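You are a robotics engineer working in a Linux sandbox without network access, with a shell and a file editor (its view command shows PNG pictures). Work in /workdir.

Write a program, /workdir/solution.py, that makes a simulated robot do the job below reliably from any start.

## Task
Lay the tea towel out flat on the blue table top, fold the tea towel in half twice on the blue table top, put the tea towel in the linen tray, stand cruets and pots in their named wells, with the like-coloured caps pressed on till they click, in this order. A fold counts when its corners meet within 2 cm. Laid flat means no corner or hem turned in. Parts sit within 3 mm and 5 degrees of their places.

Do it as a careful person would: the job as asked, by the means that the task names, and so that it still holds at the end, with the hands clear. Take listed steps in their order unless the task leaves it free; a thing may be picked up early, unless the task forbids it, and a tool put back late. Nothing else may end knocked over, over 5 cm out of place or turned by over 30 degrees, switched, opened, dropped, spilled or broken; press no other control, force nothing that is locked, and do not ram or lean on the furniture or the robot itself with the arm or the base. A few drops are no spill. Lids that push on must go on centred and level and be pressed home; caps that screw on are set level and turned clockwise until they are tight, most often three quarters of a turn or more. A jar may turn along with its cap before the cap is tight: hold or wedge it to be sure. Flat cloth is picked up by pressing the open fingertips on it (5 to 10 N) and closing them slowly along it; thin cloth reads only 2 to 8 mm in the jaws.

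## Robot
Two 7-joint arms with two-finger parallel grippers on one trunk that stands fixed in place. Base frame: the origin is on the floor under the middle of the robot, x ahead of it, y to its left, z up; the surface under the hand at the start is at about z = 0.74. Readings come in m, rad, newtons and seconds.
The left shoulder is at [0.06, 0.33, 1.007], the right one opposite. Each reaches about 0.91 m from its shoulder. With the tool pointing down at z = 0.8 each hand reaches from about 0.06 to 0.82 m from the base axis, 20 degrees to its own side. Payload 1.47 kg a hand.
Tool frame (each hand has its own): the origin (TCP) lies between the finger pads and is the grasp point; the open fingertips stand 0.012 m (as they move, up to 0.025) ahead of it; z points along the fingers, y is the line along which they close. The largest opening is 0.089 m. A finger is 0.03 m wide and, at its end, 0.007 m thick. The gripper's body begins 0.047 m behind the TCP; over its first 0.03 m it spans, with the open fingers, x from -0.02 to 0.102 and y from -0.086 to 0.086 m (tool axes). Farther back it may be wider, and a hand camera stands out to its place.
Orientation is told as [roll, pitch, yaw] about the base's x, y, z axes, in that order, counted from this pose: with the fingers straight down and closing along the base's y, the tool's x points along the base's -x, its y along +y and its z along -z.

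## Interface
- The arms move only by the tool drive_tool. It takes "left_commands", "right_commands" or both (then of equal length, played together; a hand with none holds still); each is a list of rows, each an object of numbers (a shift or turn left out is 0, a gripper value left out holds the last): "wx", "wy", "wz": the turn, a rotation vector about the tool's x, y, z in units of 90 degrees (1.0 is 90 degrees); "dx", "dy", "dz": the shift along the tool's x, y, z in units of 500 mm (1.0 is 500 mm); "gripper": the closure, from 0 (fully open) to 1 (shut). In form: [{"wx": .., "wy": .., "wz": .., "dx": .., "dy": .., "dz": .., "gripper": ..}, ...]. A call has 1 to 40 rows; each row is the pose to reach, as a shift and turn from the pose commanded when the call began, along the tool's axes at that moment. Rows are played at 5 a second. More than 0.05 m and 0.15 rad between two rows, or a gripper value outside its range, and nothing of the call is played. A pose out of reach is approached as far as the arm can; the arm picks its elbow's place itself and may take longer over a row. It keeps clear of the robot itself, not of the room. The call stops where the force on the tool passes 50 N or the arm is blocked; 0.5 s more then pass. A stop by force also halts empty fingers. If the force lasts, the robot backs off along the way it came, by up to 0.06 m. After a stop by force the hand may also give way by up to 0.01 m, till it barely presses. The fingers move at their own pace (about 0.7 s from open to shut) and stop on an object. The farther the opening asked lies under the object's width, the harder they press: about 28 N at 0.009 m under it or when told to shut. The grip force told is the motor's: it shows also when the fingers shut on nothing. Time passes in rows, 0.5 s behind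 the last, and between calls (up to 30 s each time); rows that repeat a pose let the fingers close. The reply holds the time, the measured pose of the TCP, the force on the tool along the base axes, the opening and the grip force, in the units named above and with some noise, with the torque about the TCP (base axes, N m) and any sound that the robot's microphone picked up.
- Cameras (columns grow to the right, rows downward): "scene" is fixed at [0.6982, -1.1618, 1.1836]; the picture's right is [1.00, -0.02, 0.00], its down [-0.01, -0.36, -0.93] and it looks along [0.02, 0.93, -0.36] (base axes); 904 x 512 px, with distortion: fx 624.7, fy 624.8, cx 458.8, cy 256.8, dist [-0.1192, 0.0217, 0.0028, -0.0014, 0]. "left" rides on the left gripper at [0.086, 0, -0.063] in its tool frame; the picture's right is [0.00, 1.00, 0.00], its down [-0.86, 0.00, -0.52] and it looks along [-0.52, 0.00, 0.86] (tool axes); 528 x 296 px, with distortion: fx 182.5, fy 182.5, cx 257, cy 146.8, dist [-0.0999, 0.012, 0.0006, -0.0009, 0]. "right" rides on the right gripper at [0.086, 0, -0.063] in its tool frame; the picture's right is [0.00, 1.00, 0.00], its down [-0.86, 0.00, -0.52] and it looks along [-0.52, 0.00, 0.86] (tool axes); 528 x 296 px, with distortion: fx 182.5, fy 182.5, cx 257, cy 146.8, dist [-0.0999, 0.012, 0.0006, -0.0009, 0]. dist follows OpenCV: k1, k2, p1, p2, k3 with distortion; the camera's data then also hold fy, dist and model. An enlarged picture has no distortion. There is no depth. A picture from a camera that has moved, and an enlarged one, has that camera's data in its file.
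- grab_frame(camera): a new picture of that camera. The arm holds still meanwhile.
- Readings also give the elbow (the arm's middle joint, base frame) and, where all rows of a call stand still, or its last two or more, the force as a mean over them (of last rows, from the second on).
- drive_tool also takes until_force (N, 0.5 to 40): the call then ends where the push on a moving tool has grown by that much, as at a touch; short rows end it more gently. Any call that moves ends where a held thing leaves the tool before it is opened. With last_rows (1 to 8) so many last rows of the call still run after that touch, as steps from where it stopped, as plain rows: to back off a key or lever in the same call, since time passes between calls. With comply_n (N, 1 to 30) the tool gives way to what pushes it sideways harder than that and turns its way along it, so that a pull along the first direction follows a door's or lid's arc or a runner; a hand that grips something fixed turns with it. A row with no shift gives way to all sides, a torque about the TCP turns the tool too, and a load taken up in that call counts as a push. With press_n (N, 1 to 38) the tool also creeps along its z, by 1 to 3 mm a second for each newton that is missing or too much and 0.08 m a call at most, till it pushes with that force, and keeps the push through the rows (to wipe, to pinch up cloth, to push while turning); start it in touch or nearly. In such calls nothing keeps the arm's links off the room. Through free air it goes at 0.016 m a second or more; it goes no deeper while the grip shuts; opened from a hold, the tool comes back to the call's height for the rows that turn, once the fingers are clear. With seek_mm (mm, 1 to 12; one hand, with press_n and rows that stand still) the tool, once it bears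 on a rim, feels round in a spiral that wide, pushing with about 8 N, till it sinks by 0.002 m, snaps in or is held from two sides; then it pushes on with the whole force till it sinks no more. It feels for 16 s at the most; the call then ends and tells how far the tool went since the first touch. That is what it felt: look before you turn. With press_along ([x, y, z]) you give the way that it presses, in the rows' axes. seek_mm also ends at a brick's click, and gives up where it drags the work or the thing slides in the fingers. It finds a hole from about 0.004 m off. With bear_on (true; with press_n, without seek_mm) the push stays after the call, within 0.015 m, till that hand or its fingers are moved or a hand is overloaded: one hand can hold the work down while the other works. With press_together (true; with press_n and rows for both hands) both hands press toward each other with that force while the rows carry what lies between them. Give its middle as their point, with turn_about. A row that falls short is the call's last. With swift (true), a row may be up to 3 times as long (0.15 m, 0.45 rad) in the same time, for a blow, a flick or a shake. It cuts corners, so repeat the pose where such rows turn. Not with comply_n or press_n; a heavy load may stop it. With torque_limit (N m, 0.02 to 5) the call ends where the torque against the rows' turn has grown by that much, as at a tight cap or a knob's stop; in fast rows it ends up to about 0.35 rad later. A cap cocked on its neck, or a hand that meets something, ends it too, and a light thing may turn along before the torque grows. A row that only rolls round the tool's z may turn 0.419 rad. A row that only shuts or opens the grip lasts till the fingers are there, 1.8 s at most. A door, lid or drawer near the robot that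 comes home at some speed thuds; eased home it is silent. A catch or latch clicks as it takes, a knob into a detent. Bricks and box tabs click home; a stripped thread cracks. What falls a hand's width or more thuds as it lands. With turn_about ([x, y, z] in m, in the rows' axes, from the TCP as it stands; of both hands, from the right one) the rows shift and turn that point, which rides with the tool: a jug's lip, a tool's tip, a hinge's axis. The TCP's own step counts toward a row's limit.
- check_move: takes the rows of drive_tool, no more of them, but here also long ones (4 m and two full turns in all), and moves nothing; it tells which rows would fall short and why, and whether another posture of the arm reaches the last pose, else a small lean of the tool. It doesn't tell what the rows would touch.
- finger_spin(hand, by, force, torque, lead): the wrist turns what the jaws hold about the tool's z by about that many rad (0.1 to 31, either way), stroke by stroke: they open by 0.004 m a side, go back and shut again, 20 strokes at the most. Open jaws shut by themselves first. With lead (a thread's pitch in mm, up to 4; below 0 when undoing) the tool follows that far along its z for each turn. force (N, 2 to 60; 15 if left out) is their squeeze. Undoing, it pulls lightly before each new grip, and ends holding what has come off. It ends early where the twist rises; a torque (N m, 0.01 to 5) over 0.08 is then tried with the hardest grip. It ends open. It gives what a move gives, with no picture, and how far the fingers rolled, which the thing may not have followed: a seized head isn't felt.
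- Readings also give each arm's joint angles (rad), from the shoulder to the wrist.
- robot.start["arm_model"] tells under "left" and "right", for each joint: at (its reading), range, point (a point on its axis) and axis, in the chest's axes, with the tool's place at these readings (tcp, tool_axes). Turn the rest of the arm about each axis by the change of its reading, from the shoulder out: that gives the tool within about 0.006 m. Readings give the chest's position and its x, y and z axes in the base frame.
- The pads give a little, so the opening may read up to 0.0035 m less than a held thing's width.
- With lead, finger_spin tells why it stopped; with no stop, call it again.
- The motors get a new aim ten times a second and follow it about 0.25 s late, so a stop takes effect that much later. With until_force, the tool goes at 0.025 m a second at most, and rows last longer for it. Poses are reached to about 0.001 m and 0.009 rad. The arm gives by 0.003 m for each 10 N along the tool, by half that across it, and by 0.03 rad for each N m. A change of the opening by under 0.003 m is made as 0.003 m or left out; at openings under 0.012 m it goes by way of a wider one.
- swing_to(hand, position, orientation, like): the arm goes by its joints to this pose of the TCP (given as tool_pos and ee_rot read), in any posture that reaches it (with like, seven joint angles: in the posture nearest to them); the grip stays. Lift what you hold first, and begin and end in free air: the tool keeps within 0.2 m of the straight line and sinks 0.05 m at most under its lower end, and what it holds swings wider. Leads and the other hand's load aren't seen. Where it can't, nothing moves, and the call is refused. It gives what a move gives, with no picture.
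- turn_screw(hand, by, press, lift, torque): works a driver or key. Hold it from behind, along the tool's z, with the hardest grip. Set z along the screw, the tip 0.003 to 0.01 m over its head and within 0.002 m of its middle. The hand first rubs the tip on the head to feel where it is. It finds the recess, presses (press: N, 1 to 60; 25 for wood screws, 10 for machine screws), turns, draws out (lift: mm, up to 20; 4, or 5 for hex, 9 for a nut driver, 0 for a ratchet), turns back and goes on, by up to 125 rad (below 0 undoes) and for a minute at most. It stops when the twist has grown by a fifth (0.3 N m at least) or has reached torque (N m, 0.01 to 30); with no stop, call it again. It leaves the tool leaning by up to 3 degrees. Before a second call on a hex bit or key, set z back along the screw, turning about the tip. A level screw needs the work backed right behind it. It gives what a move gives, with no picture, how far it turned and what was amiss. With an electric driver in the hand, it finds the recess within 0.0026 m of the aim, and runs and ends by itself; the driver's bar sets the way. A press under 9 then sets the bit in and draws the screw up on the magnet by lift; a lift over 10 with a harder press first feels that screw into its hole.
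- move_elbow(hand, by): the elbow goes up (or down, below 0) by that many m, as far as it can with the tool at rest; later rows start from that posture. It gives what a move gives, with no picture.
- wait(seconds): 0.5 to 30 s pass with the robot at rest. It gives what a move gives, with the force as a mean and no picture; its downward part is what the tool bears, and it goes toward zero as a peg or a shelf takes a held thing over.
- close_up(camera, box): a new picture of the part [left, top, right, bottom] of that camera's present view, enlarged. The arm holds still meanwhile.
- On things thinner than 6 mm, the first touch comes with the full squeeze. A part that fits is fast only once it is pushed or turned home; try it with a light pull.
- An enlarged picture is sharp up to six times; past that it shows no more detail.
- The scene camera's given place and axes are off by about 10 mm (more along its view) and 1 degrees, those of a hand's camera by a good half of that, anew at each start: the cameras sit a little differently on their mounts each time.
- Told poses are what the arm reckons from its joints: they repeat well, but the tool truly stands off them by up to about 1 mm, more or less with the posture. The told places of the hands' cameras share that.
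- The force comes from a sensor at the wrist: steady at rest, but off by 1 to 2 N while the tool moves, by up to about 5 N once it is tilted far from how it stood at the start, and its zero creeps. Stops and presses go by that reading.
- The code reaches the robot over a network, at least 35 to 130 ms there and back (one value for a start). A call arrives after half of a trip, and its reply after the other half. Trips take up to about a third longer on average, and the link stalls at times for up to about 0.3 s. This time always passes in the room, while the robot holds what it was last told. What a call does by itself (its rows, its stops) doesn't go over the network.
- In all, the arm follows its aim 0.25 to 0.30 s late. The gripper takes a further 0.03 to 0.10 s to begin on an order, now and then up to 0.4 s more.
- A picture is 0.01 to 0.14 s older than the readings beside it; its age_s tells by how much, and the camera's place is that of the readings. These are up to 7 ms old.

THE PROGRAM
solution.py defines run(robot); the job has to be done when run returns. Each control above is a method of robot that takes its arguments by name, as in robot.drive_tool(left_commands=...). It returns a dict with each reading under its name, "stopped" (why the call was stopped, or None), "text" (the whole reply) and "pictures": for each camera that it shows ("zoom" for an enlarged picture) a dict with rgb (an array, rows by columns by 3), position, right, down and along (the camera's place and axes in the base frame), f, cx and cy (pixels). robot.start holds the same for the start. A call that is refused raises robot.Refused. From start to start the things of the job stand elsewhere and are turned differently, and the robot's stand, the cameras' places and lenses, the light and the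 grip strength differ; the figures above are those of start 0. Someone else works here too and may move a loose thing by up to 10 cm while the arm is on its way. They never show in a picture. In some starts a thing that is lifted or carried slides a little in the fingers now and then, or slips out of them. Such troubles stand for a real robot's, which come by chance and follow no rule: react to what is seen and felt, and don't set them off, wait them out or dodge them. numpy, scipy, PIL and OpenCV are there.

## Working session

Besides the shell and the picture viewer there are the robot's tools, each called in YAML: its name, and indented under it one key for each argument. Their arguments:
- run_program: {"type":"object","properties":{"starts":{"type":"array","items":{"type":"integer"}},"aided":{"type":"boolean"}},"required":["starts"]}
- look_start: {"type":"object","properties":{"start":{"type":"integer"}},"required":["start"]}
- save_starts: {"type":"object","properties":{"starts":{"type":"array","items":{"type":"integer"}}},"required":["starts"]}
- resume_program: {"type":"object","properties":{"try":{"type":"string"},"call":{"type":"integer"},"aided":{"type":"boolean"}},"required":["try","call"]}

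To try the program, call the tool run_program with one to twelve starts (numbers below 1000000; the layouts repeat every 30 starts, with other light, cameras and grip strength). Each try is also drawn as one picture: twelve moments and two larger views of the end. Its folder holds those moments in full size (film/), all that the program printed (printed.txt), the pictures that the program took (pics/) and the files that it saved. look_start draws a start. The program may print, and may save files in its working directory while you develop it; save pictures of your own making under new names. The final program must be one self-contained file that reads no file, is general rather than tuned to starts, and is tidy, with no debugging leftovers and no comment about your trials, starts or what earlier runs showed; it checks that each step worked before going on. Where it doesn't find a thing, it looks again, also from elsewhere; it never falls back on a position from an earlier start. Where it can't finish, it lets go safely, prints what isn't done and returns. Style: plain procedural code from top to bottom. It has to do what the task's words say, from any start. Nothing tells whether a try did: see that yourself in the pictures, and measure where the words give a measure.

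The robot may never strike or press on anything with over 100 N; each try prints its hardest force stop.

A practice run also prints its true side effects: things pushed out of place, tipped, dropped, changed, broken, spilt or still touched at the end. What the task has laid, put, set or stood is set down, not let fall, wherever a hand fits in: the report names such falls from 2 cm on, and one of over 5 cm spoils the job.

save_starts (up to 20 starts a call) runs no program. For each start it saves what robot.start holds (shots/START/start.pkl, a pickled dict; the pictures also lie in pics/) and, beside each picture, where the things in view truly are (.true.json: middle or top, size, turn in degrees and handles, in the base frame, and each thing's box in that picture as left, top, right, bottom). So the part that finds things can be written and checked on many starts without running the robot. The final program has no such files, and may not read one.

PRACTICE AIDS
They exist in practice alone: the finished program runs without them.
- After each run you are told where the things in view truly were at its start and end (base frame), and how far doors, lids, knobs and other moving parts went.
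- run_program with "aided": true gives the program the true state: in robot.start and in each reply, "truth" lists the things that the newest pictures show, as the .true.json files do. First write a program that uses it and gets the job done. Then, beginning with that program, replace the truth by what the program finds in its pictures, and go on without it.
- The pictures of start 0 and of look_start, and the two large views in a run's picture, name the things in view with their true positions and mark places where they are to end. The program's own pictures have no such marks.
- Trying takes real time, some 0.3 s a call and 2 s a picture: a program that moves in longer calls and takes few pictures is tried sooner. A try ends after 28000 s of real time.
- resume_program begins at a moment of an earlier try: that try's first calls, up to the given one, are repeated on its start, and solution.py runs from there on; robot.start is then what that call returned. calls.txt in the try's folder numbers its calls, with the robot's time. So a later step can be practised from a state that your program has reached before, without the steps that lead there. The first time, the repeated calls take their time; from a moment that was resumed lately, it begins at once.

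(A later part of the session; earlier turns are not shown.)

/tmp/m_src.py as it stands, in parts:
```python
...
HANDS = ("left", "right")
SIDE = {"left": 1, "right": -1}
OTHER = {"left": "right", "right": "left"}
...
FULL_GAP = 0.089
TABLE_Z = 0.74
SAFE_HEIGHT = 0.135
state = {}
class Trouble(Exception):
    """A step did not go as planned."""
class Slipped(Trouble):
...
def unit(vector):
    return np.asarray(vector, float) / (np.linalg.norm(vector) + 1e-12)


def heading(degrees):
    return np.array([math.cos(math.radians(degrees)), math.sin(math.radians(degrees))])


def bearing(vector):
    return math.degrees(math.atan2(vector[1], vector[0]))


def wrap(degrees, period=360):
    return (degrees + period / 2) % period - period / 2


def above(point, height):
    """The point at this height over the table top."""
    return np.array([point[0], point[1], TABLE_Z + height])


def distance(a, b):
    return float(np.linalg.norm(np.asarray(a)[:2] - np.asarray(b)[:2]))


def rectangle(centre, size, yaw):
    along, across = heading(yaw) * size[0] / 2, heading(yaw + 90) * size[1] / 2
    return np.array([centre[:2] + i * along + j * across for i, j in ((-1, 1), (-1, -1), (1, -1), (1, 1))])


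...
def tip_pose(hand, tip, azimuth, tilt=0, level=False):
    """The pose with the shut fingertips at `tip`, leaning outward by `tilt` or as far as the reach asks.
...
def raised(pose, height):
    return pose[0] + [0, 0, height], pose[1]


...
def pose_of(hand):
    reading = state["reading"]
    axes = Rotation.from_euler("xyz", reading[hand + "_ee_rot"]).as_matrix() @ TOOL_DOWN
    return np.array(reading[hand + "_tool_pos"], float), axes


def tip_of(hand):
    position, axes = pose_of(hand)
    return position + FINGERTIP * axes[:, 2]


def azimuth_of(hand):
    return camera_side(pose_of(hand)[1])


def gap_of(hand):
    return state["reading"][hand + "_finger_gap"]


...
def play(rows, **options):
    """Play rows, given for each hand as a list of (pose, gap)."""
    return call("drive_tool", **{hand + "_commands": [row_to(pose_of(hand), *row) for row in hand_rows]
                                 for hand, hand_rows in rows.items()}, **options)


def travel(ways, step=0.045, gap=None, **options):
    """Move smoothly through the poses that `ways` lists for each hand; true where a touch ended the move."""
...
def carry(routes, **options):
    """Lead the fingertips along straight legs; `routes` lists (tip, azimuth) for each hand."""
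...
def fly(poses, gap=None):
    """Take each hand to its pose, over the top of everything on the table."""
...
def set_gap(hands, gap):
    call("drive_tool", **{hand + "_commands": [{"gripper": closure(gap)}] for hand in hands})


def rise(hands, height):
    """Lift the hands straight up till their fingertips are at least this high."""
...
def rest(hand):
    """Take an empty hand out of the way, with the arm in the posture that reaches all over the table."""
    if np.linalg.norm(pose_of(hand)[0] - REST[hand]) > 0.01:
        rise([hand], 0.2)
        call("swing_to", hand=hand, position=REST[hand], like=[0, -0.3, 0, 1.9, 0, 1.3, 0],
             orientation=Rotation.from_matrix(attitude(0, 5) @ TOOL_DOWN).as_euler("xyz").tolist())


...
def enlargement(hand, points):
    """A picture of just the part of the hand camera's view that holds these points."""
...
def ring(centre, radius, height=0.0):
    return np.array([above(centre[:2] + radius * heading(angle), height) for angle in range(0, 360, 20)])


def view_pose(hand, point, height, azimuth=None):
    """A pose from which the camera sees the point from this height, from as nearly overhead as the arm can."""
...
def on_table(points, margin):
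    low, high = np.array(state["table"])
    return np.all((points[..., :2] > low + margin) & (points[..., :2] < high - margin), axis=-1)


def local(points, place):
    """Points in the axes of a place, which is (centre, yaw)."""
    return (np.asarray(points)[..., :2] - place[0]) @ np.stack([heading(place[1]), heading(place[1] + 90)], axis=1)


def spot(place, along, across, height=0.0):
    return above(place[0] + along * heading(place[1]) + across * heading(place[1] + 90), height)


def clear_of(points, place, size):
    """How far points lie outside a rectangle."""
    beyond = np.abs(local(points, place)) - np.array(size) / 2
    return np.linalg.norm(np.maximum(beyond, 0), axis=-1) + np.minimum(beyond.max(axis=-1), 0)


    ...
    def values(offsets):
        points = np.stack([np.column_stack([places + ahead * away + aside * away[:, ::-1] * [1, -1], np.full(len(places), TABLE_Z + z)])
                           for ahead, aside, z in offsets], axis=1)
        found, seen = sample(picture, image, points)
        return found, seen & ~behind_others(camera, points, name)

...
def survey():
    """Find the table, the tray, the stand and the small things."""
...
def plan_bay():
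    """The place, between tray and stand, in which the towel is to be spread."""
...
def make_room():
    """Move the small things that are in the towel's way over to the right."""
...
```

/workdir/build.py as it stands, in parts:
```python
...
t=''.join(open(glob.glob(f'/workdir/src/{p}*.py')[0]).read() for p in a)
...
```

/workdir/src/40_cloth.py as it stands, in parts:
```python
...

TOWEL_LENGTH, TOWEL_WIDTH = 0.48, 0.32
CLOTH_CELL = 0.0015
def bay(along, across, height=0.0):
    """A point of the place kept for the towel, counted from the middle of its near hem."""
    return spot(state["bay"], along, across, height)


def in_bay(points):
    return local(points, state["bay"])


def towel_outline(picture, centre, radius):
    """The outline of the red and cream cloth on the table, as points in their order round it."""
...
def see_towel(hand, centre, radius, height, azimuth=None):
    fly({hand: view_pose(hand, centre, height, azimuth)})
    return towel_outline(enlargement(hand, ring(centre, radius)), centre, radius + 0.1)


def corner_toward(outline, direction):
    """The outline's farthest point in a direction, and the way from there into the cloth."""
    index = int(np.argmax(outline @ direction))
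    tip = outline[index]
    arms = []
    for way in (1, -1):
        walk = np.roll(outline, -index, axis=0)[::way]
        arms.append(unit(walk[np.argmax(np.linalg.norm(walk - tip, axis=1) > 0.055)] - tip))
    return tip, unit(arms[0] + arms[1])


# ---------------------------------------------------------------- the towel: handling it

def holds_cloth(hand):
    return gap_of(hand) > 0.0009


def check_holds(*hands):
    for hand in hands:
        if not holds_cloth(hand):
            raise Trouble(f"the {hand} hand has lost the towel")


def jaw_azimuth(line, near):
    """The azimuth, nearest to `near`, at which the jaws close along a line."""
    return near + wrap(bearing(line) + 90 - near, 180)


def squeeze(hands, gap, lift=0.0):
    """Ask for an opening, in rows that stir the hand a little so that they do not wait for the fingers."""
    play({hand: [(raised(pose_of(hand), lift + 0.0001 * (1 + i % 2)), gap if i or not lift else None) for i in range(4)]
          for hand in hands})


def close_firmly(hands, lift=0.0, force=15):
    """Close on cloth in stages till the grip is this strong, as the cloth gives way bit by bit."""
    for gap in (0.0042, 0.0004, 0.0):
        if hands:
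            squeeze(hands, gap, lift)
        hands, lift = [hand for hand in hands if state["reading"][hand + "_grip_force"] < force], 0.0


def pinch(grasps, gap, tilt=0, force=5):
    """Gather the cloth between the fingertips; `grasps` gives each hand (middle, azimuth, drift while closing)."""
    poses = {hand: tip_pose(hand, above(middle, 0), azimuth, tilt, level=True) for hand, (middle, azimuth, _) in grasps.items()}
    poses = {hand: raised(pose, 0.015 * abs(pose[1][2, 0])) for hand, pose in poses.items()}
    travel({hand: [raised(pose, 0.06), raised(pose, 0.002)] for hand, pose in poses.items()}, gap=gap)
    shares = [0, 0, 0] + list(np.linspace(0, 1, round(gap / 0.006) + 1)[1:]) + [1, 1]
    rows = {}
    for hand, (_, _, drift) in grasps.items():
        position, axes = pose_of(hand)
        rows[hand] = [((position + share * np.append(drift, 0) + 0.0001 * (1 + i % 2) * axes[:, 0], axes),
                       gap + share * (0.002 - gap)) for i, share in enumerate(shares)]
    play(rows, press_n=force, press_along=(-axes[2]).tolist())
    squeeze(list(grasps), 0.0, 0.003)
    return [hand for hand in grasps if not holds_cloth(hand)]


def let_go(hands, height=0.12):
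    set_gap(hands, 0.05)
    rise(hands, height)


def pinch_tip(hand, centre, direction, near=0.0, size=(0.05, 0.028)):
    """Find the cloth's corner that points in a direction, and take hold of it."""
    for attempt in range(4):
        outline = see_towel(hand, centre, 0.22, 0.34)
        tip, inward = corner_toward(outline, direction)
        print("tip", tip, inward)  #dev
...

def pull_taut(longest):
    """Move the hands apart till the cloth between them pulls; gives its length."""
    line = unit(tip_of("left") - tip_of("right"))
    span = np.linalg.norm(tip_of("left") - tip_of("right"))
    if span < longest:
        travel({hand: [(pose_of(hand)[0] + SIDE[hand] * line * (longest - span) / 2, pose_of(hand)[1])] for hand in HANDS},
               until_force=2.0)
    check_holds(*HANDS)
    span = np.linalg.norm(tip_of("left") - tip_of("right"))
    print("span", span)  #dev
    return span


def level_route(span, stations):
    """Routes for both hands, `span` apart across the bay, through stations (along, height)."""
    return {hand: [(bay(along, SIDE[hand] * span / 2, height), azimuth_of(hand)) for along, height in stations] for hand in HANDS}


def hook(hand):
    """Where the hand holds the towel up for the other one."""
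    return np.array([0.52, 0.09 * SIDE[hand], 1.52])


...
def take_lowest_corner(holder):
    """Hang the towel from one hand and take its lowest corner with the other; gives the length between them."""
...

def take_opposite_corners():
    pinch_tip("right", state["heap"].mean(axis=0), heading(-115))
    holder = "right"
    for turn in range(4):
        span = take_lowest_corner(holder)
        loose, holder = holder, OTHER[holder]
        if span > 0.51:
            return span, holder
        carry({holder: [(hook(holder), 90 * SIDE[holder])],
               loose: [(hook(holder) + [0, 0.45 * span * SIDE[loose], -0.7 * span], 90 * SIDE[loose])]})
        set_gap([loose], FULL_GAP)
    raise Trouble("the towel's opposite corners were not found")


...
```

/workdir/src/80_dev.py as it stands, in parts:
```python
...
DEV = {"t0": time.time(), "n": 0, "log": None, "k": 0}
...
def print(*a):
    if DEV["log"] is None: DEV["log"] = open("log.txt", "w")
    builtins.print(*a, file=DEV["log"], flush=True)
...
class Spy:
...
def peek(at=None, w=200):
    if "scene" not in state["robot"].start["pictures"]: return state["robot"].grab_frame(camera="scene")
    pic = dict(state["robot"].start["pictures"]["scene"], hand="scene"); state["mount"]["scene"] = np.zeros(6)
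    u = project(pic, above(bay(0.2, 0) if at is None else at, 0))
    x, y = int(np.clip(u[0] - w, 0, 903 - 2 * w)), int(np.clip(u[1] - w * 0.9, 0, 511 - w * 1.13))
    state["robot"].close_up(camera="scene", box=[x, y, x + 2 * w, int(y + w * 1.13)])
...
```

View /workdir/v.png

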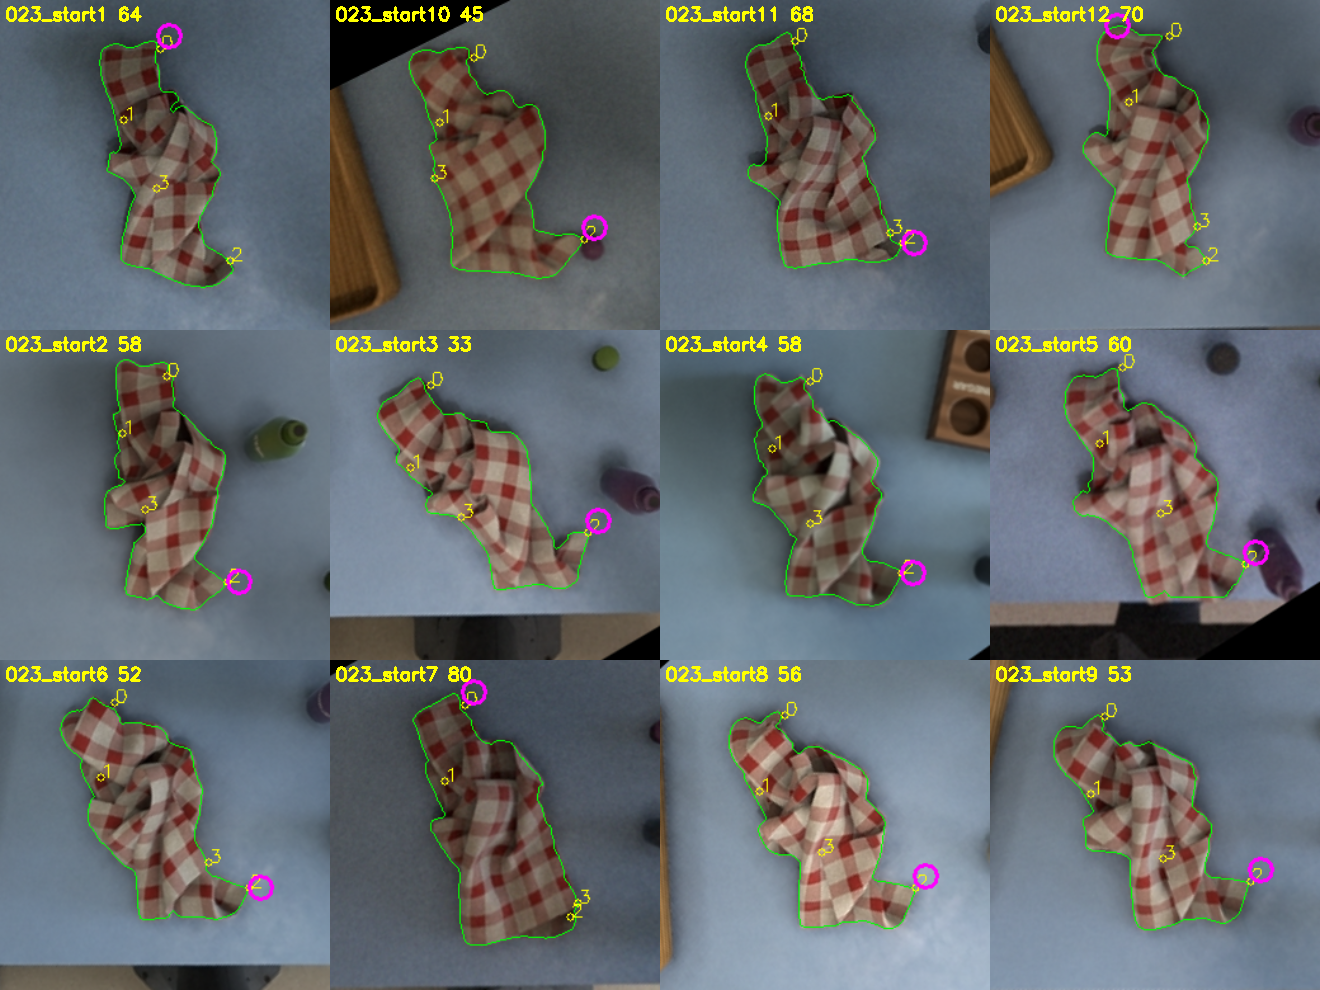

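```bash
cd /workdir && cp src/40_cloth.py dev/40_cloth_old.py && python3 - <<'E'
s=open('src/40_cloth.py').read()
a=s.index('def corner_toward'); b=s.index('# ---------------------------------------------------------------- the towel: handling it')
s=s[:a]+'''def corner_toward(outline, azimuth):
    """The outline's farthest point in a direction, the way it points, and whether it is a clean, square corner."""
    index = int(np.argmax(outline @ heading(azimuth)))
    tip, arms, bulges = outline[index], [], []
    for way in (1, -1):
        walk = np.roll(outline, -index, axis=0)[::way] - tip
        walk = walk[:np.argmax(np.linalg.norm(walk, axis=1) > 0.055) + 1]
        arms.append(unit(walk[-1]))
        bulges.append(np.abs(walk @ [-arms[-1][1], arms[-1][0]]).max())
    print("CORNER", tip, round(bearing(-arms[0] - arms[1])), round(math.degrees(math.acos(arms[0] @ arms[1]))), np.round(np.array(bulges) * 1000, 1))  #dev
    return tip, bearing(-arms[0] - arms[1]), abs(arms[0] @ arms[1]) < 0.26 and max(bulges) < 0.0045


def quad_of(outline):
    """Near left, near right, far right and far left corner of the straight sides that best fit an outline."""
    yaw = state["bay"][1] + wrap(cv2.minAreaRect(outline.astype(np.float32))[2] - state["bay"][1], 90)
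    rough = [outline[np.argmax(outline @ heading(yaw + angle))] for angle in (135, -135, -45, 45)]
    lines = []
    for a, b in zip(rough, np.roll(rough, -1, axis=0)):
        along, off = local(outline, (a, bearing(b - a))).T
        side = outline[(np.abs(along / (distance(a, b) + 1e-6) - 0.5) < 0.45) & (np.abs(off) < 0.04)]
        if len(side) < 20:
            raise Trouble("the towel does not lie square")
        lines.append(cv2.fitLine(side.astype(np.float32), cv2.DIST_L1, 0, 1e-4, 1e-3).ravel())
    return np.array([one[2:] + one[:2] * np.linalg.lstsq(np.stack([one[:2], -two[:2]], axis=1), two[2:] - one[2:], rcond=None)[0][0]
                     for one, two in zip(np.roll(lines, 1, axis=0), lines)])


def place_of(quad):
    """The middle and heading of a quadrilateral, and its size along and across that heading."""
    along, across = quad[2] + quad[3] - quad[0] - quad[1], quad[0] + quad[3] - quad[1] - quad[2]
    return (quad.mean(axis=0), bearing(along + [across[1], -across[0]])), np.linalg.norm([along, across], axis=1) / 2


def misfit(outline, size):
    """How far, at the worst, an outline is from the rectangle of this size that lies where it does."""
    place = place_of(quad_of(outline))[0]
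    corners = rectangle(place[0], size, place[1])
    gaps = np.linalg.norm(outline[:, None] - corners, axis=-1).min(axis=0)
    print("FIT", np.round(place_of(quad_of(outline))[1] * 1000), np.round(gaps * 1000), np.round(np.percentile(clear_of(outline, place, size), [0, 100]) * 1000))  #dev
    return max(gaps.max(), np.abs(clear_of(outline, place, size)).max())


def look_down_on(centre, radius):
    """The towel's outline from overhead, with the right hand out of the picture."""
    rest("right")
    fly({"left": view_pose("left", centre, 1.4 * radius, 80)}, gap=FULL_GAP)
    picture = enlargement("left", ring(centre, radius))
    DEV.setdefault("shots", []).append(dict(picture, truth=DEV["truth"], tag="top", blue=state["blue"], bay=state["bay"], table=state["table"], mount=state["mount"], n=DEV["n"]))  #dev
    print("LOOK", np.round(in_bay(np.array(towel()["own_corners"])) * 1000).astype(int).tolist(), towel()["lies_open"])  #dev
    return towel_outline(picture, centre, radius + 0.1)


'''+s[b:]
a=s.index('def jaw_azimuth'); b=s.index('def pull_taut')
s=s[:a]+'''def squeeze(hands, gap, lift=0.0):
    """Ask for an opening, in rows that stir the hand a little so that they do not wait for the fingers."""
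    play({hand: [(raised(pose_of(hand), lift + 0.0001 * (1 + i % 2)), gap if i or not lift else None) for i in range(4)]
          for hand in hands})


def touch_pose(hand, point, azimuth, height=0.0):
    """The pose with both fingertips equally high over a point of the table."""
    pose = tip_pose(hand, above(point, height), azimuth, level=True)
    return raised(pose, 0.015 * abs(pose[1][2, 0]))


def pinch(grasps, gap, force, pace=0.006):
    """Gather the cloth between the fingertips, each hand at its (point, azimuth); gives the hands that missed."""
    if not all(on_table(point, 0.01) for point, _ in grasps.values()):
        raise Trouble("the towel is not on the table")
    fly({hand: touch_pose(hand, *grasp, 0.05) for hand, grasp in grasps.items()}, gap=gap)
    travel({hand: [touch_pose(hand, *grasp, 0.003)] for hand, grasp in grasps.items()}, step=0.025)
    gaps = [gap] * 3 + list(np.linspace(gap, 0.002, round(gap / pace) + 1)[1:]) + [0.002] * 2
    poses = {hand: pose_of(hand) for hand in grasps}
    play({hand: [((position + 0.0001 * (1 + i % 2) * axes[:, 0], axes), now) for i, now in enumerate(gaps)]
          for hand, (position, axes) in poses.items()},
         press_n=force, press_along=unit(-sum(axes[2] * [1, 0, 1] for _, axes in poses.values())).tolist())
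    squeeze(list(grasps), 0.0, 0.003)
    return [hand for hand in grasps if not holds_cloth(hand)]


def let_go(hands, height=SAFE_HEIGHT):
    set_gap(hands, 0.05)
    rise(hands, height)


def pinch_corners(corners, gap=0.042):
    """Take hold of corners, given as (tip, way it points), with the jaws closing along that way."""
    grasps = {}
    for hand, (tip, way, _) in corners.items():
        azimuth, point = wrap(way - DEV["turn"] * SIDE[hand]), tip - (0.003 + gap / 2) * heading(way)
        if DEV["turn"] == 45:  #dev
            point = tip - 0.018 * heading(azimuth) - (0.005 + gap / 2) * heading(azimuth + 90 * SIDE[hand])  #dev
        grasps[hand] = point, azimuth if abs(azimuth) < 135 else wrap(azimuth + 180)
    missed = pinch(grasps, gap, 5)
    if missed:
        let_go(missed)
    return missed


def take_corner(hand, centre, azimuth, clean=False):
    """Find the corner that lies farthest in a direction and take hold of it; false if it is not clean and has to be."""
    for attempt in range(4):
        corner = corner_toward(see_towel(hand, centre, 0.22, 0.34), azimuth)
        if clean and not corner[2]:
            return False
        if not pinch_corners({hand: corner}, DEV["gap"] * clean + 0.05 * (not clean) + 0.008 * attempt):
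            return True
        centre = corner[0]
    raise Trouble("the towel's corner could not be pinched")


'''+s[b:]
a=s.index('def level_route'); b=s.index('def hook')
s=s[:a]+'''def trail(span, stations, azimuths=None, place=None, **options):
    """Lead both hands, `span` apart across the bay, through stations (along, height)."""
    carry({hand: [(spot(place or state["bay"], along, SIDE[hand] * span / 2, height), azimuths[hand] if azimuths else azimuth_of(hand))
                  for along, height in stations] for hand in HANDS}, **options)
    check_holds(*HANDS)


def along_bay(ahead):
    """How far along the bay its middle line is this far ahead of the robot."""
    return (ahead - state["bay"][0][0]) / heading(state["bay"][1])[0]


'''+s[b:]
a=s.index('def take_opposite_corners')
s=s[:a]+'''def hand_over(holder, span):
    """Leave the towel hanging from one of the two hands that hold it."""
    loose = OTHER[holder]
    carry({holder: [(hook(holder), 90 * SIDE[holder])],
           loose: [(hook(holder) + [0, 0.45 * span * SIDE[loose], -0.7 * span], 90 * SIDE[loose])]})
    set_gap([loose], FULL_GAP)


def take_opposite_corners(holder):
    """Pass the towel from hand to hand by its lowest corner till a diagonal lies between them; gives its length."""
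    for _ in range(5):
        span = take_lowest_corner(holder)
        if span > 0.51:
            return span
        holder = OTHER[holder]
        hand_over(holder, span)
    raise Trouble("the towel's opposite corners were not found")


def take_free_corners(span):
    """Lay the two corners that hang from a held diagonal on the table, and take these in turn; gives the hands that hold."""
    trail(span - 0.025, [(0.0, 0.33), (0.2, 0.17), (0.3, 0.11)], step=0.035)
    trail(0.3, [(0.35, 0.04)])
    let_go(HANDS, 0.2)
    outline = see_towel("right", bay(0.15, 0), 0.26, 0.38, 0)
    corners = {hand: corner_toward(outline, state["bay"][1] + 150 * SIDE[hand]) for hand in HANDS}
    corners = {hand: corner for hand, corner in corners.items() if corner[2] and abs(wrap(corner[1] - 170 * SIDE[hand])) < 45}
    if len(corners) == 2 and corners["left"][0][1] - corners["right"][0][1] < 0.17:
        del corners["left" if state["bay"][0][1] > 0 else "right"]
    missed = pinch_corners(corners, DEV["gap"]) if corners else []
    return [hand for hand in corners if hand not in missed]


def take_short_side(holders):
    """From a diagonal with a cleanly held end, lay the free corners down and take that end's neighbour with the other hand."""
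    yaw = state["bay"][1]
    keeper = max(holders, key=lambda hand: -SIDE[hand] * state["bay"][0][1])
    changer, side = OTHER[keeper], SIDE[keeper]
    azimuths = {hand: yaw + (90 - DEV["turn"] if hand in holders else 90) * SIDE[hand] for hand in HANDS}
    if len(holders) == 2:
        trail(0.46, [(0.15, 0.45)], azimuths)
        span = pull_taut(0.6)
    else:
        span = take_lowest_corner(keeper)
    if span < 0.47:
        raise Trouble("the hands do not hold opposite corners")
    trail(span - 0.025, [(along_bay(0.67), 0.33), (along_bay(0.47), 0.17), (along_bay(0.37), 0.11)], azimuths, step=0.035)
    carry({changer: [(bay(0.04, -0.16 * side, 0.04), azimuths[changer])]})
    let_go([changer], 0.2)
    if not take_corner(changer, bay(along_bay(0.56), 0.08 * side), yaw + 30 * side, clean=True):
        raise Trouble("the towel's next corner does not lie free")


def lay_out():
    """Hang the towel by its short side before the table and draw it over the edge into the bay."""
    azimuths = {hand: state["bay"][1] + (45 - DEV["turn"]) * 0.85 * SIDE[hand] for hand in HANDS}
    trail(0.21, [(0.1, 0.52)], azimuths)
    span = pull_taut(0.32) - 0.006
    edge = along_bay(state["table"][0][0])
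    trail(span, [(edge - 0.06, 0.52), (edge - 0.06, 0.36)], azimuths)
    peek(bay(edge, 0))  #dev
    trail(span, [(0.15, 0.2), (0.36, 0.06), (0.43, 0.018)], azimuths, step=0.03)
    drift = 0.025 * np.append(heading(state["bay"][1]), 0)
    play({hand: [((pose_of(hand)[0] + share * drift, pose_of(hand)[1]), 0.05) for share in (0.01, 0.3, 0.7, 1)] for hand in HANDS})
    rise(HANDS, 0.2)


def put_down():
    """Lay whatever the hands hold of the towel in the bay, and clear them away."""
    holders = [hand for hand in HANDS if holds_cloth(hand) and gap_of(hand) < 0.02]
    for hand in HANDS:
        if hand not in holders:
            set_gap([hand], FULL_GAP)
            rest(hand)
    if holders:
        apart = 0.11 * (len(holders) - 1)
        carry({hand: [(bay(along, apart * SIDE[hand], height), azimuth_of(hand))
                      for along, height in ((0.08, max(0.3, tip_of(hand)[2] - TABLE_Z)), (0.12, 0.3), (0.36, 0.04))] for hand in holders})
        let_go(holders)
    for hand in holders:
        rest(hand)


def spread_towel(hand, outline):
    """Take the towel as it lies and lay it out in the bay."""
    take_corner(hand, outline.mean(axis=0), 120 * SIDE[hand])
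    holders = take_free_corners(take_opposite_corners(hand))
    if not holders:
        raise Trouble("no corner of the towel lies free")
    take_short_side(holders)
    lay_out()
'''
s=s.replace("TOWEL_LENGTH, TOWEL_WIDTH = 0.48, 0.32","TOWEL_LENGTH, TOWEL_WIDTH = 0.477, 0.317")
open('src/40_cloth.py','w').write(s)
E
cat > src/45_fold.py <<'E'
# ---------------------------------------------------------------- the towel: folding it and putting it away

def fold(place, size, force):
    """Pinch the towel on the line across this place, lift it so that its halves hang together, and lay it down again."""
    half, span, yaw = size[0] / 2, size[1] - 0.07, state["bay"][1]
    grasps = {hand: (spot(place, 0, SIDE[hand] * span / 2), place[1] + 90 * SIDE[hand]) for hand in HANDS}
    if pinch(grasps, 0.08, force, pace=0.005):
        raise Trouble("the towel's middle could not be pinched")
    print("GRIP", [gap_of(hand) for hand in HANDS])  #dev
    span = distance(tip_of("left"), tip_of("right")) - 0.003
    trail(span, [(-half / 4, half + 0.01)], place=place, step=0.03)
    edge, azimuths = along_bay(state["table"][0][0]), {hand: yaw + 90 * SIDE[hand] for hand in HANDS}
    trail(span, [(edge - 0.05, half + 0.01), (edge - 0.05, half - 0.07)], azimuths, step=0.04)
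    peek(bay(edge, 0), 130)  #dev
    trail(span, [(half - 0.1, 0.05), (half - 0.03, 0.012)], azimuths, step=0.025)
    drift = 0.05 * np.append(heading(yaw), 0)
    play({hand: [((pose_of(hand)[0] + share * drift, pose_of(hand)[1]), 0.06) for share in (0.01, 0.3, 0.6, 0.8, 1)] for hand in HANDS})
    rise(HANDS, 0.15)


def turn_left(place):
    """Turn the folded towel a quarter turn on the table, under two fingertips."""
    goal = (bay(max(along_bay(0.5), along_bay(state["table"][0][0]) + 0.18), 0)[:2], state["bay"][1] + 90)

    def poses(share, height):
        now = [start + share * (end - start) for start, end in zip(place, goal)]
        return {hand: touch_pose(hand, spot(now, 0.075 * SIDE[hand], 0.11 * SIDE[hand]), now[1] - 45, height) for hand in HANDS}

    fly(poses(0, 0.04), gap=0.0)
    travel({hand: [pose] for hand, pose in poses(0, 0.007).items()}, step=0.02)
    shares = [0.001, 0.002, 0.003, 0.004] + list(np.linspace(0.02, 1, 26))
    play({hand: [(poses(share, 0.007)[hand], None) for share in shares] for hand in HANDS}, press_n=3)
    rise(HANDS, SAFE_HEIGHT)
    return goal[0]


def put_in_tray(place, size, gap=0.07):
    """Lift the packet by its closed left side and trail it along the tray."""
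    tray, free = state["tray"], size[1] - gap
    if pinch({"left": (spot(place, 0, size[1] / 2 - gap / 2 - 0.008), place[1])}, gap, 12, pace=0.005):
        raise Trouble("the folded towel could not be pinched")
    print("GRIP", gap_of("left"))  #dev
    carry({"left": [(spot(place, 0, 0.03, 0.12), place[1]), (spot(place, 0, 0.03, free + 0.1), place[1]),
                    (spot(tray, 0.08, 0, free + 0.1), tray[1] + 90), (spot(tray, 0.11, 0, free + 0.03), tray[1] + 90)]}, step=0.03)
    check_holds("left")
    peek(tray[0], 130)  #dev
    carry({"left": [(spot(tray, along, 0, height), tray[1] + 90) for along, height in ((0.04, free / 2 + 0.04), (-0.05, 0.025))]}, step=0.02)
    drift = -0.025 * np.append(heading(tray[1]), 0)
    play({"left": [((pose_of("left")[0] + share * drift, pose_of("left")[1]), 0.05) for share in (0.01, 0.3, 0.7, 1)]})
    rise(["left"], 0.15)
E
cat >> src/80_dev.py <<'E'
def towel():
    return next(t for t in DEV["truth"] if t["name"] == "tea towel")
def mismatch():
    c = np.array(towel()["own_corners"])[:, :2]
    print("MATCH", [np.round((in_bay(c[i]) - in_bay(c[j])) * 1000).astype(int).tolist() for i, j in ((0, 3), (1, 2))], "max", round(1000 * max(distance(a, b) for a in c for b in c)))
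E
mv src/85_fold.py dev/85_fold_last.py
cat > src/90_exp.py <<'E'
def run(robot):
    state.update(robot=Spy(robot), reading=robot.start, mount={hand: np.zeros(6) for hand in HANDS}, things={}, heap=[], wells=None)
    DEV["turn"], DEV["gap"] = ((90, 0.04), (90, 0.048), (45, 0.04))[DEV["id"] % 3]
    try:
        rest("right"); rest("left")
        survey()
        plan_bay()
        print("BAY", state["bay"], state["table"][0], state["tray"])
        print("STATE", repr({k: state[k] for k in ("mount", "bay", "table", "tray", "stand", "blue", "things")}).replace("\n", ""))
        rest("left")
        state["heap"] = see_towel("right", bay(0.2, 0), 0.3, 0.45)[::4]
        try:
            make_room()
        except Trouble as trouble:
            print("ROOM", trouble)
        DEV["cloth"] = 1
        outline, state["heap"] = state["heap"], []
        for attempt in range(2):
            print("STAGE flatten", DEV["turn"], DEV["gap"])
            try:
                spread_towel(HANDS[1 - attempt % 2], outline)
            except Trouble as trouble:
                print("TROUBLE", trouble)
                peek()
                put_down()
            outline = look_down_on(bay(0.24, 0), 0.33)
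            try:
                if misfit(outline, (TOWEL_LENGTH, TOWEL_WIDTH)) < 0.05: break
            except Trouble as trouble:
                print("TROUBLE", trouble)
            if time.time() - DEV["t0"] > 1300: raise Trouble("late")
        else:
            raise Trouble("not flat")
        print("STAGE fold1")
        quad = quad_of(outline); place, size = place_of(quad)
        fold((spot(place, (TOWEL_LENGTH - size[0]) / 2, 0)[:2], place[1]), (TOWEL_LENGTH, TOWEL_WIDTH), 8)
        outline = look_down_on(bay(0.14, 0), 0.26); mismatch(); misfit(outline, (TOWEL_LENGTH / 2, TOWEL_WIDTH))
        print("STAGE turn")
        outline = look_down_on(turn_left(place_of(quad_of(outline))[0]), 0.26); mismatch(); misfit(outline, (TOWEL_WIDTH, TOWEL_LENGTH / 2))
        print("STAGE fold2")
        place, size = place_of(quad_of(outline))
        fold((spot(place, -0.003, 0)[:2], place[1]), size, 10)
        outline = look_down_on(bay(0.1, 0), 0.22); mismatch(); misfit(outline, (TOWEL_WIDTH / 2, TOWEL_LENGTH / 2))
        print("STAGE tray")
        put_in_tray(*place_of(quad_of(outline)))
        fly({"left": view_pose("left", state["tray"][0] - [0, 0.08], 0.4, 0)})
        DEV["shots"].append(dict(enlargement("left", ring(state["tray"][0], 0.22)), tag="tray", truth=DEV["truth"])); mismatch()
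    except (Trouble, robot.Refused) as trouble:
        print("TROUBLE", trouble)
        peek()
    pickle.dump(DEV.get("shots"), open("shots.pkl", "wb"))
E
cat build.py t/fake.py t/dls.py | head -150
```

```text
import sys,re
# usage: build.py [final] parts...
a=sys.argv[1:]; final=a[0]=='final'
if final: a=a[1:]
import glob
t=''.join(open(glob.glob(f'/workdir/src/{p}*.py')[0]).read() for p in a)
if final: t=''.join(l for l in t.splitlines(True) if not l.rstrip().endswith('#dev'))
compile(t,'solution.py','exec'); open('/workdir/solution.py','w').write(t); print(len(t.splitlines()),'lines')
# kinematic stand-in for the robot: checks row limits and catches coding slips
import pickle,sys,numpy as np,importlib.util,json
from scipy.spatial.transform import Rotation as Rot
sys.path.insert(0,'/workdir')
D=np.diag([-1.,1,-1])
class Fake:
    class Refused(Exception): pass
    def __init__(s,n):
        from lay import truth
        s.start=pickle.load(open(f'/workdir/shots/{n}/start.pkl','rb')); s.start['truth']=list(truth(n).values()); s.r=dict(s.start); s.r.pop('truth')
    def P(s,h): return np.array(s.r[h+'_tool_pos']),Rot.from_euler('xyz',s.r[h+'_ee_rot']).as_matrix()@D
    def put(s,h,p,R): s.r[h+'_tool_pos']=list(p); s.r[h+'_ee_rot']=list(Rot.from_matrix(R@D).as_euler('xyz'))
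    def swing_to(s,hand,position,orientation,like): s.r[hand+'_tool_pos']=position; s.r[hand+'_ee_rot']=orientation; return dict(s.r)
    def wait(s,seconds): return dict(s.r)
    def drive_tool(s,**k):
        for h in('left','right'):
            if h+'_commands' not in k: continue
            p0,R0=s.P(h); p,R=p0,R0; rows=k[h+'_commands']; assert 1<=len(rows)<=40; json.dumps(k)
            for w in rows:
                q=p0+R0@[w.get(a,0)*.5 for a in('dx','dy','dz')]; Q=R0@Rot.from_rotvec([w.get(a,0)*np.pi/2 for a in('wx','wy','wz')]).as_matrix()
                assert np.linalg.norm(q-p)<=.05 and Rot.from_matrix(R.T@Q).magnitude()<=.15,(np.linalg.norm(q-p),Rot.from_matrix(R.T@Q).magnitude())
                p,R=q,Q
                if 'gripper' in w: s.r[h+'_finger_gap']=max(.002,.089*(1-w['gripper']))
                if s.mod.np.linalg.norm(s.mod.wrist_offset(h,(p,R)))>.635 and not getattr(s,'far',0): s.far=1; print('FAR',h,p)
            s.put(h,p,R)
        s.r['t']+=.5+.2*len(rows)
        return dict(s.r)
    def grab_frame(s,camera): return dict(pictures={camera:s.start['pictures'][camera]})
    def close_up(s,camera,box): return dict(pictures={'zoom':s.start['pictures'][camera]})
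def load():
    sp=importlib.util.spec_from_file_location('sol','/workdir/solution.py'); m=importlib.util.module_from_spec(sp); sp.loader.exec_module(m); return m
if __name__=='__main__':
  import os; os.chdir('/tmp')
  for n in map(int,sys.argv[1:]):
    m=load(); f=Fake(n); f.mod=m
    def outl(pic,c,r):
        R=m.rectangle(m.bay(.24,0),(.48,.32),m.state['bay'][1]) if r>.3 else m.rectangle(np.array(c),(.1,.1),45)
        return np.concatenate([np.linspace(a,b,100) for a,b in zip(R,np.roll(R,-1,0))])
    m.towel_outline=outl
    m.lowest_point=lambda P,p: m.tip_of('left' if p[1]>0 else 'right')+[0.05,0.02,-0.3 if f.r['t']<25 else -0.54] # hang
    m.true_corners=lambda: m.rectangle(m.bay(.24,0),(.48,.32),m.state['bay'][1]); m.DEV['truth']=f.start['truth']; m.peek=lambda *a:0
    m.run(f); print(n,open('log.txt').read().splitlines()[0],'t',f.r['t'],[l for l in open('log.txt') if 'TROUBLE' in l])
import sys; sys.path.insert(0,'/workdir/t')
from ik import *
from ld import load
m=load('10')
def fkj(h,q):
    mm=M[h]; P=np.array(mm['point'],float); A=np.array(mm['axis'],float); p=np.array(mm['tcp']); T=np.array(mm['tool_axes']).T
    for i in range(6,-1,-1):
        r=R.from_rotvec(A[i]*(q[i]-mm['at'][i])).as_matrix(); o=P[i].copy()
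        P[i+1:]=o+(P[i+1:]-o)@r.T; A[i+1:]=A[i+1:]@r.T; p=o+r@(p-o); T=r@T
    return p+[0,0,1.007],T,np.vstack([np.cross(A,p-P).T,A.T])
def go(h,q,poses,W=np.ones(7),n=12,pull=0.0,q0=np.radians([0,-17,0,110,0,75,0])):
    q=np.array(q,float); lo=1e9
    for goal in poses:
        a=fkj(h,q)[:2]
        for s in np.linspace(0,1,n+1)[1:]:
            t=m.between(a,goal,s)
            for it in range(3):
                p,T,J=fkj(h,q); e=np.r_[t[0]-p,R.from_matrix(t[1]@T.T).as_rotvec()]
                Jw=J/W; Ji=Jw.T@np.linalg.inv(Jw@Jw.T+1e-5*np.eye(6))
                dq=Ji@e/W
                dq+=pull*(np.eye(7)-np.linalg.pinv(J)@J)@(q0-q)
                q+=dq*min(1,0.3/np.abs(dq).max())
    return q
D=lambda q:np.round(np.degrees(q)).astype(int).tolist()
if __name__=='__main__':
  for W,pull in ((np.ones(7),0),(np.ones(7),0.01),(np.array([2,2,2,2,1,1,1.]),0)):
    print(W,pull)
    ax=m.attitude(0,40)
    q=ik('right',(np.array(m.REST['right']),m.attitude(0,5)),np.array([0,-.3,0,1.9,0,1.3,0]),0)[0]; print(D(q))
    q=go('right',q,[(np.array([.479,-.126,.899]),ax)],W,pull=pull); print(D(q),'[42,-6,-10,158,24,-12,6]')
    q=go('right',np.radians([42,-6,-10,158,24,-12,6]),[(np.array([.495,-.092,.84]),ax),(np.array([.495,-.092,.77]),ax)],W,pull=pull); print(D(q),'[36,32,14,137,64,-39,-23]')
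    q=go('right',np.radians([39,33,13,133,69,-38,-26]),[(np.array([.46,-.074,.86]),ax),(np.array([.40,-.074,.97]),m.attitude(0,30)),(np.array([.466,-.075,.968]),m.attitude(0,30))],W,pull=pull); print(D(q),'[28,11,21,107,144,-47,-112]')
    q=go('left',np.radians([50,28,-19,63,-11,81,107]),[(np.array([.475,.193,.899]),ax)],W,pull=pull); print(D(q),'[40,-9,-35,146,-116,-6,122]')
    q=go('left',np.radians([40,-9,-35,146,-116,-6,122]),[(np.array([.494,.159,.84]),ax),(np.array([.494,.159,.77]),ax)],W,pull=pull); print(D(q),'[42,17,-20,137,-132,15,156]')
```

```bash
cd /workdir && cat t/ik.py t/ld.py lay.py | head -70; cat t/plan1.py | head -30
```

```text
import pickle,numpy as np,sys
from scipy.spatial.transform import Rotation as R
from scipy.optimize import least_squares
sys.path.insert(0,'/workdir/t')
M=pickle.load(open('/workdir/shots/7/start.pkl','rb'))['arm_model']
def fk(h,q):
    m=M[h]; p=np.array(m['tcp']); A=np.array(m['tool_axes']).T
    for i in range(6,-1,-1):
        r=R.from_rotvec(np.array(m['axis'][i])/np.linalg.norm(m['axis'][i])*(q[i]-m['at'][i])).as_matrix(); o=np.array(m['point'][i])
        p=o+r@(p-o); A=r@A
    return p+[0,0,1.007],A
def ik(h,pose,q0,j3):
    def f(q):
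        p,A=fk(h,q); return np.r_[p-pose[0],0.2*R.from_matrix(A.T@pose[1]).as_rotvec(),0.02*(q[2]-j3)]
    r=least_squares(f,q0); return r.x,np.linalg.norm(r.fun[:6])
if __name__=='__main__':
    from ld import load
    m=load('10')
    print(fk('right',np.radians([36,32,14,137,64,-39,-23])))
    for j3 in (0,20):
      for x,y in ((0.33,-0.12),(0.40,-0.12),(0.49,-0.12),(0.40,-0.28),(0.40,0.0),(0.49,0.0)):
        for hgt in (0,0.2):
            q=np.radians([30,10,0,120,0,60,30]); out=[]
            for t in range(0,51,10):
                ax=m.attitude(0,t); pose=(m.above((x,y),hgt)-0.025*ax[:,2],ax)
                q,e=ik('right',pose,q,np.radians(j3)); out.append('%d/%d/%d%s'%(*np.degrees(q[[3,4,5]]),'!' if e>2e-3 else ''))
            print(j3,x,y,hgt,out)
# load the sources as a module without touching solution.py
import glob,types,pickle,sys,numpy as np
sys.path.insert(0,'/workdir')
from lay import truth
def load(*parts):
    m=types.ModuleType('m'); t=''.join(open(glob.glob(f'/workdir/src/{p}*.py')[0]).read() for p in parts)
    m.DEV={}; m.show=lambda *a:0
    open('/tmp/m_src.py','w').write(t); exec(compile(t,'/tmp/m_src.py','exec'),m.__dict__); m.state['mount']={h:np.zeros(6) for h in m.HANDS}; return m
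SETS=[('009',s) for s in (0,3,4,5,7,8,10,12,17,24,26,29)]+[('011',s) for s in range(12)]
def shots(r,s): return [dict({'gap':.089},**p) for p in pickle.load(open(f'/workdir/runs/{r}_start{s}/shots.pkl','rb'))]
def mounts():
    return pickle.load(open('/workdir/t/mounts.pkl','rb'))
np.set_printoptions(precision=1,suppress=True,linewidth=200)
import json,pickle,numpy as np,cv2
def truth(s):
    th={}
    for c in ['scene','left','right']:
        for t in json.load(open(f'/workdir/shots/{s}/pics/000_{c}.true.json'))['things']:
            k=t['name']+('_top' if 'top' in t else '')
            th.setdefault(k,t)
    return th
if __name__=='__main__':
  ims=[]
  for s in range(30):
    th=truth(s)
    S=280
    im=np.full((270,380,3),255,np.uint8)
    P=lambda x,y:(int(190-y*S),int(270-(x-0.2)*S))
    def rect(c,sz,yaw,col):
        a=np.radians(yaw);u=np.array([np.cos(a),np.sin(a)]);v=np.array([-u[1],u[0]])
        pts=[np.array(c[:2])+u*i*sz[0]/2+v*j*sz[1]/2 for i,j in[(1,1),(1,-1),(-1,-1),(-1,1)]]
        cv2.polylines(im,[np.array([P(*p) for p in pts])],True,col,1)
    for k,t in th.items():
        if k.endswith('_top'): rect(t['top'],t['size'],t['yaw'],(200,100,0))
        elif k=='tea towel':
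            cv2.polylines(im,[np.array([P(*p[:2]) for p in t['corners']])],True,(0,0,255),1)
            for i,p in enumerate(t['own_corners']): cv2.putText(im,str(i),P(*p[:2]),0,0.4,(0,0,0),1)
        elif 'stand' in k: rect(t['centre'],t['size'],t['yaw'],(0,60,120))
        elif 'cruet' in k or 'pot' in k: cv2.circle(im,P(*t['centre'][:2]),int(t['size'][0]/2*S),(0,120,0),-1 if 'cap' not in k else 1)
    for y in(.33,-.33): cv2.circle(im,P(0.06,y),int(0.8*S),(200,200,200),1)
    cv2.putText(im,str(s),(3,15),0,0.6,(0,0,0),2)
    ims.append(im)
  cv2.imwrite('lay.png',np.vstack([np.hstack(ims[i*5:i*5+5]) for i in range(6)]))
import sys; sys.path.insert(0,'/workdir/t')
from ld import *
import time
m=load(10,20,30,35,40,50); S=m.state; m.print=lambda *a:out.append('%s:%d/%d/%d'%(a[1][:3],a[2],a[3],a[5]))
for s in range(30):
    th=truth(s); out=[]; t0=time.time()
    top=np.array(th['blue table top_top']['top'][:2]); S['table']=(top-[.345,.545],top+[.345,.545])
    for k,name in (('tray','linen tray_top'),('stand','wooden cruet stand')):
        t=th[name]; S[k]=(np.array(t.get('top',t.get('centre'))[:2]),t['yaw'])
    S['things']={name:np.array(th[name.replace(' cap',' cruet cap')]['centre'][:2]) for name in m.SHAPE}
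    c=np.array(th['tea towel']['corners'])[:,:2]; S['heap']=np.concatenate([np.linspace(a,b,30) for a,b in zip(c,np.roll(c,-1,0))])
    m.plan_bay()
    def mv(name,place):
        m.plan_move(name,m.above(place,0)); S['things'][name]=place; out[-1]+='(%d)'%(m.out_of_the_way(name,place[None])[0]*1000)
    m.move_on_table=mv
    try:
        m.make_room(); S['heap']=[]; out.append('|')
        S['wells']={'oil cruet':(-.033,.04),'vinegar cruet':(.033,.04),'salt pot':(-.033,-.03),'pepper pot':(.033,-.03)}
        for pair in (("salt pot", "pepper pot"), ("oil cruet", "vinegar cruet")):
            for name in sorted(pair, key=lambda name: -m.distance(m.well(name), m.SHOULDER["right"])):
                m.plan_move(name,m.well(name,.004)); S['things'][name]=m.well(name)[:2]
        for c,name in m.CAP_FOR.items():
            g=m.well(c,.091); k=S['things'].pop(c); m.plan_move(name,g); S['things'][c]=k; S['things'][name]=g[:2]
    except m.Trouble as e: out.append(str(e))
    print(s,np.round(S['bay'][0]*100),S['bay'][1],' '.join(out),'%.0fs'%(time.time()-t0))
```

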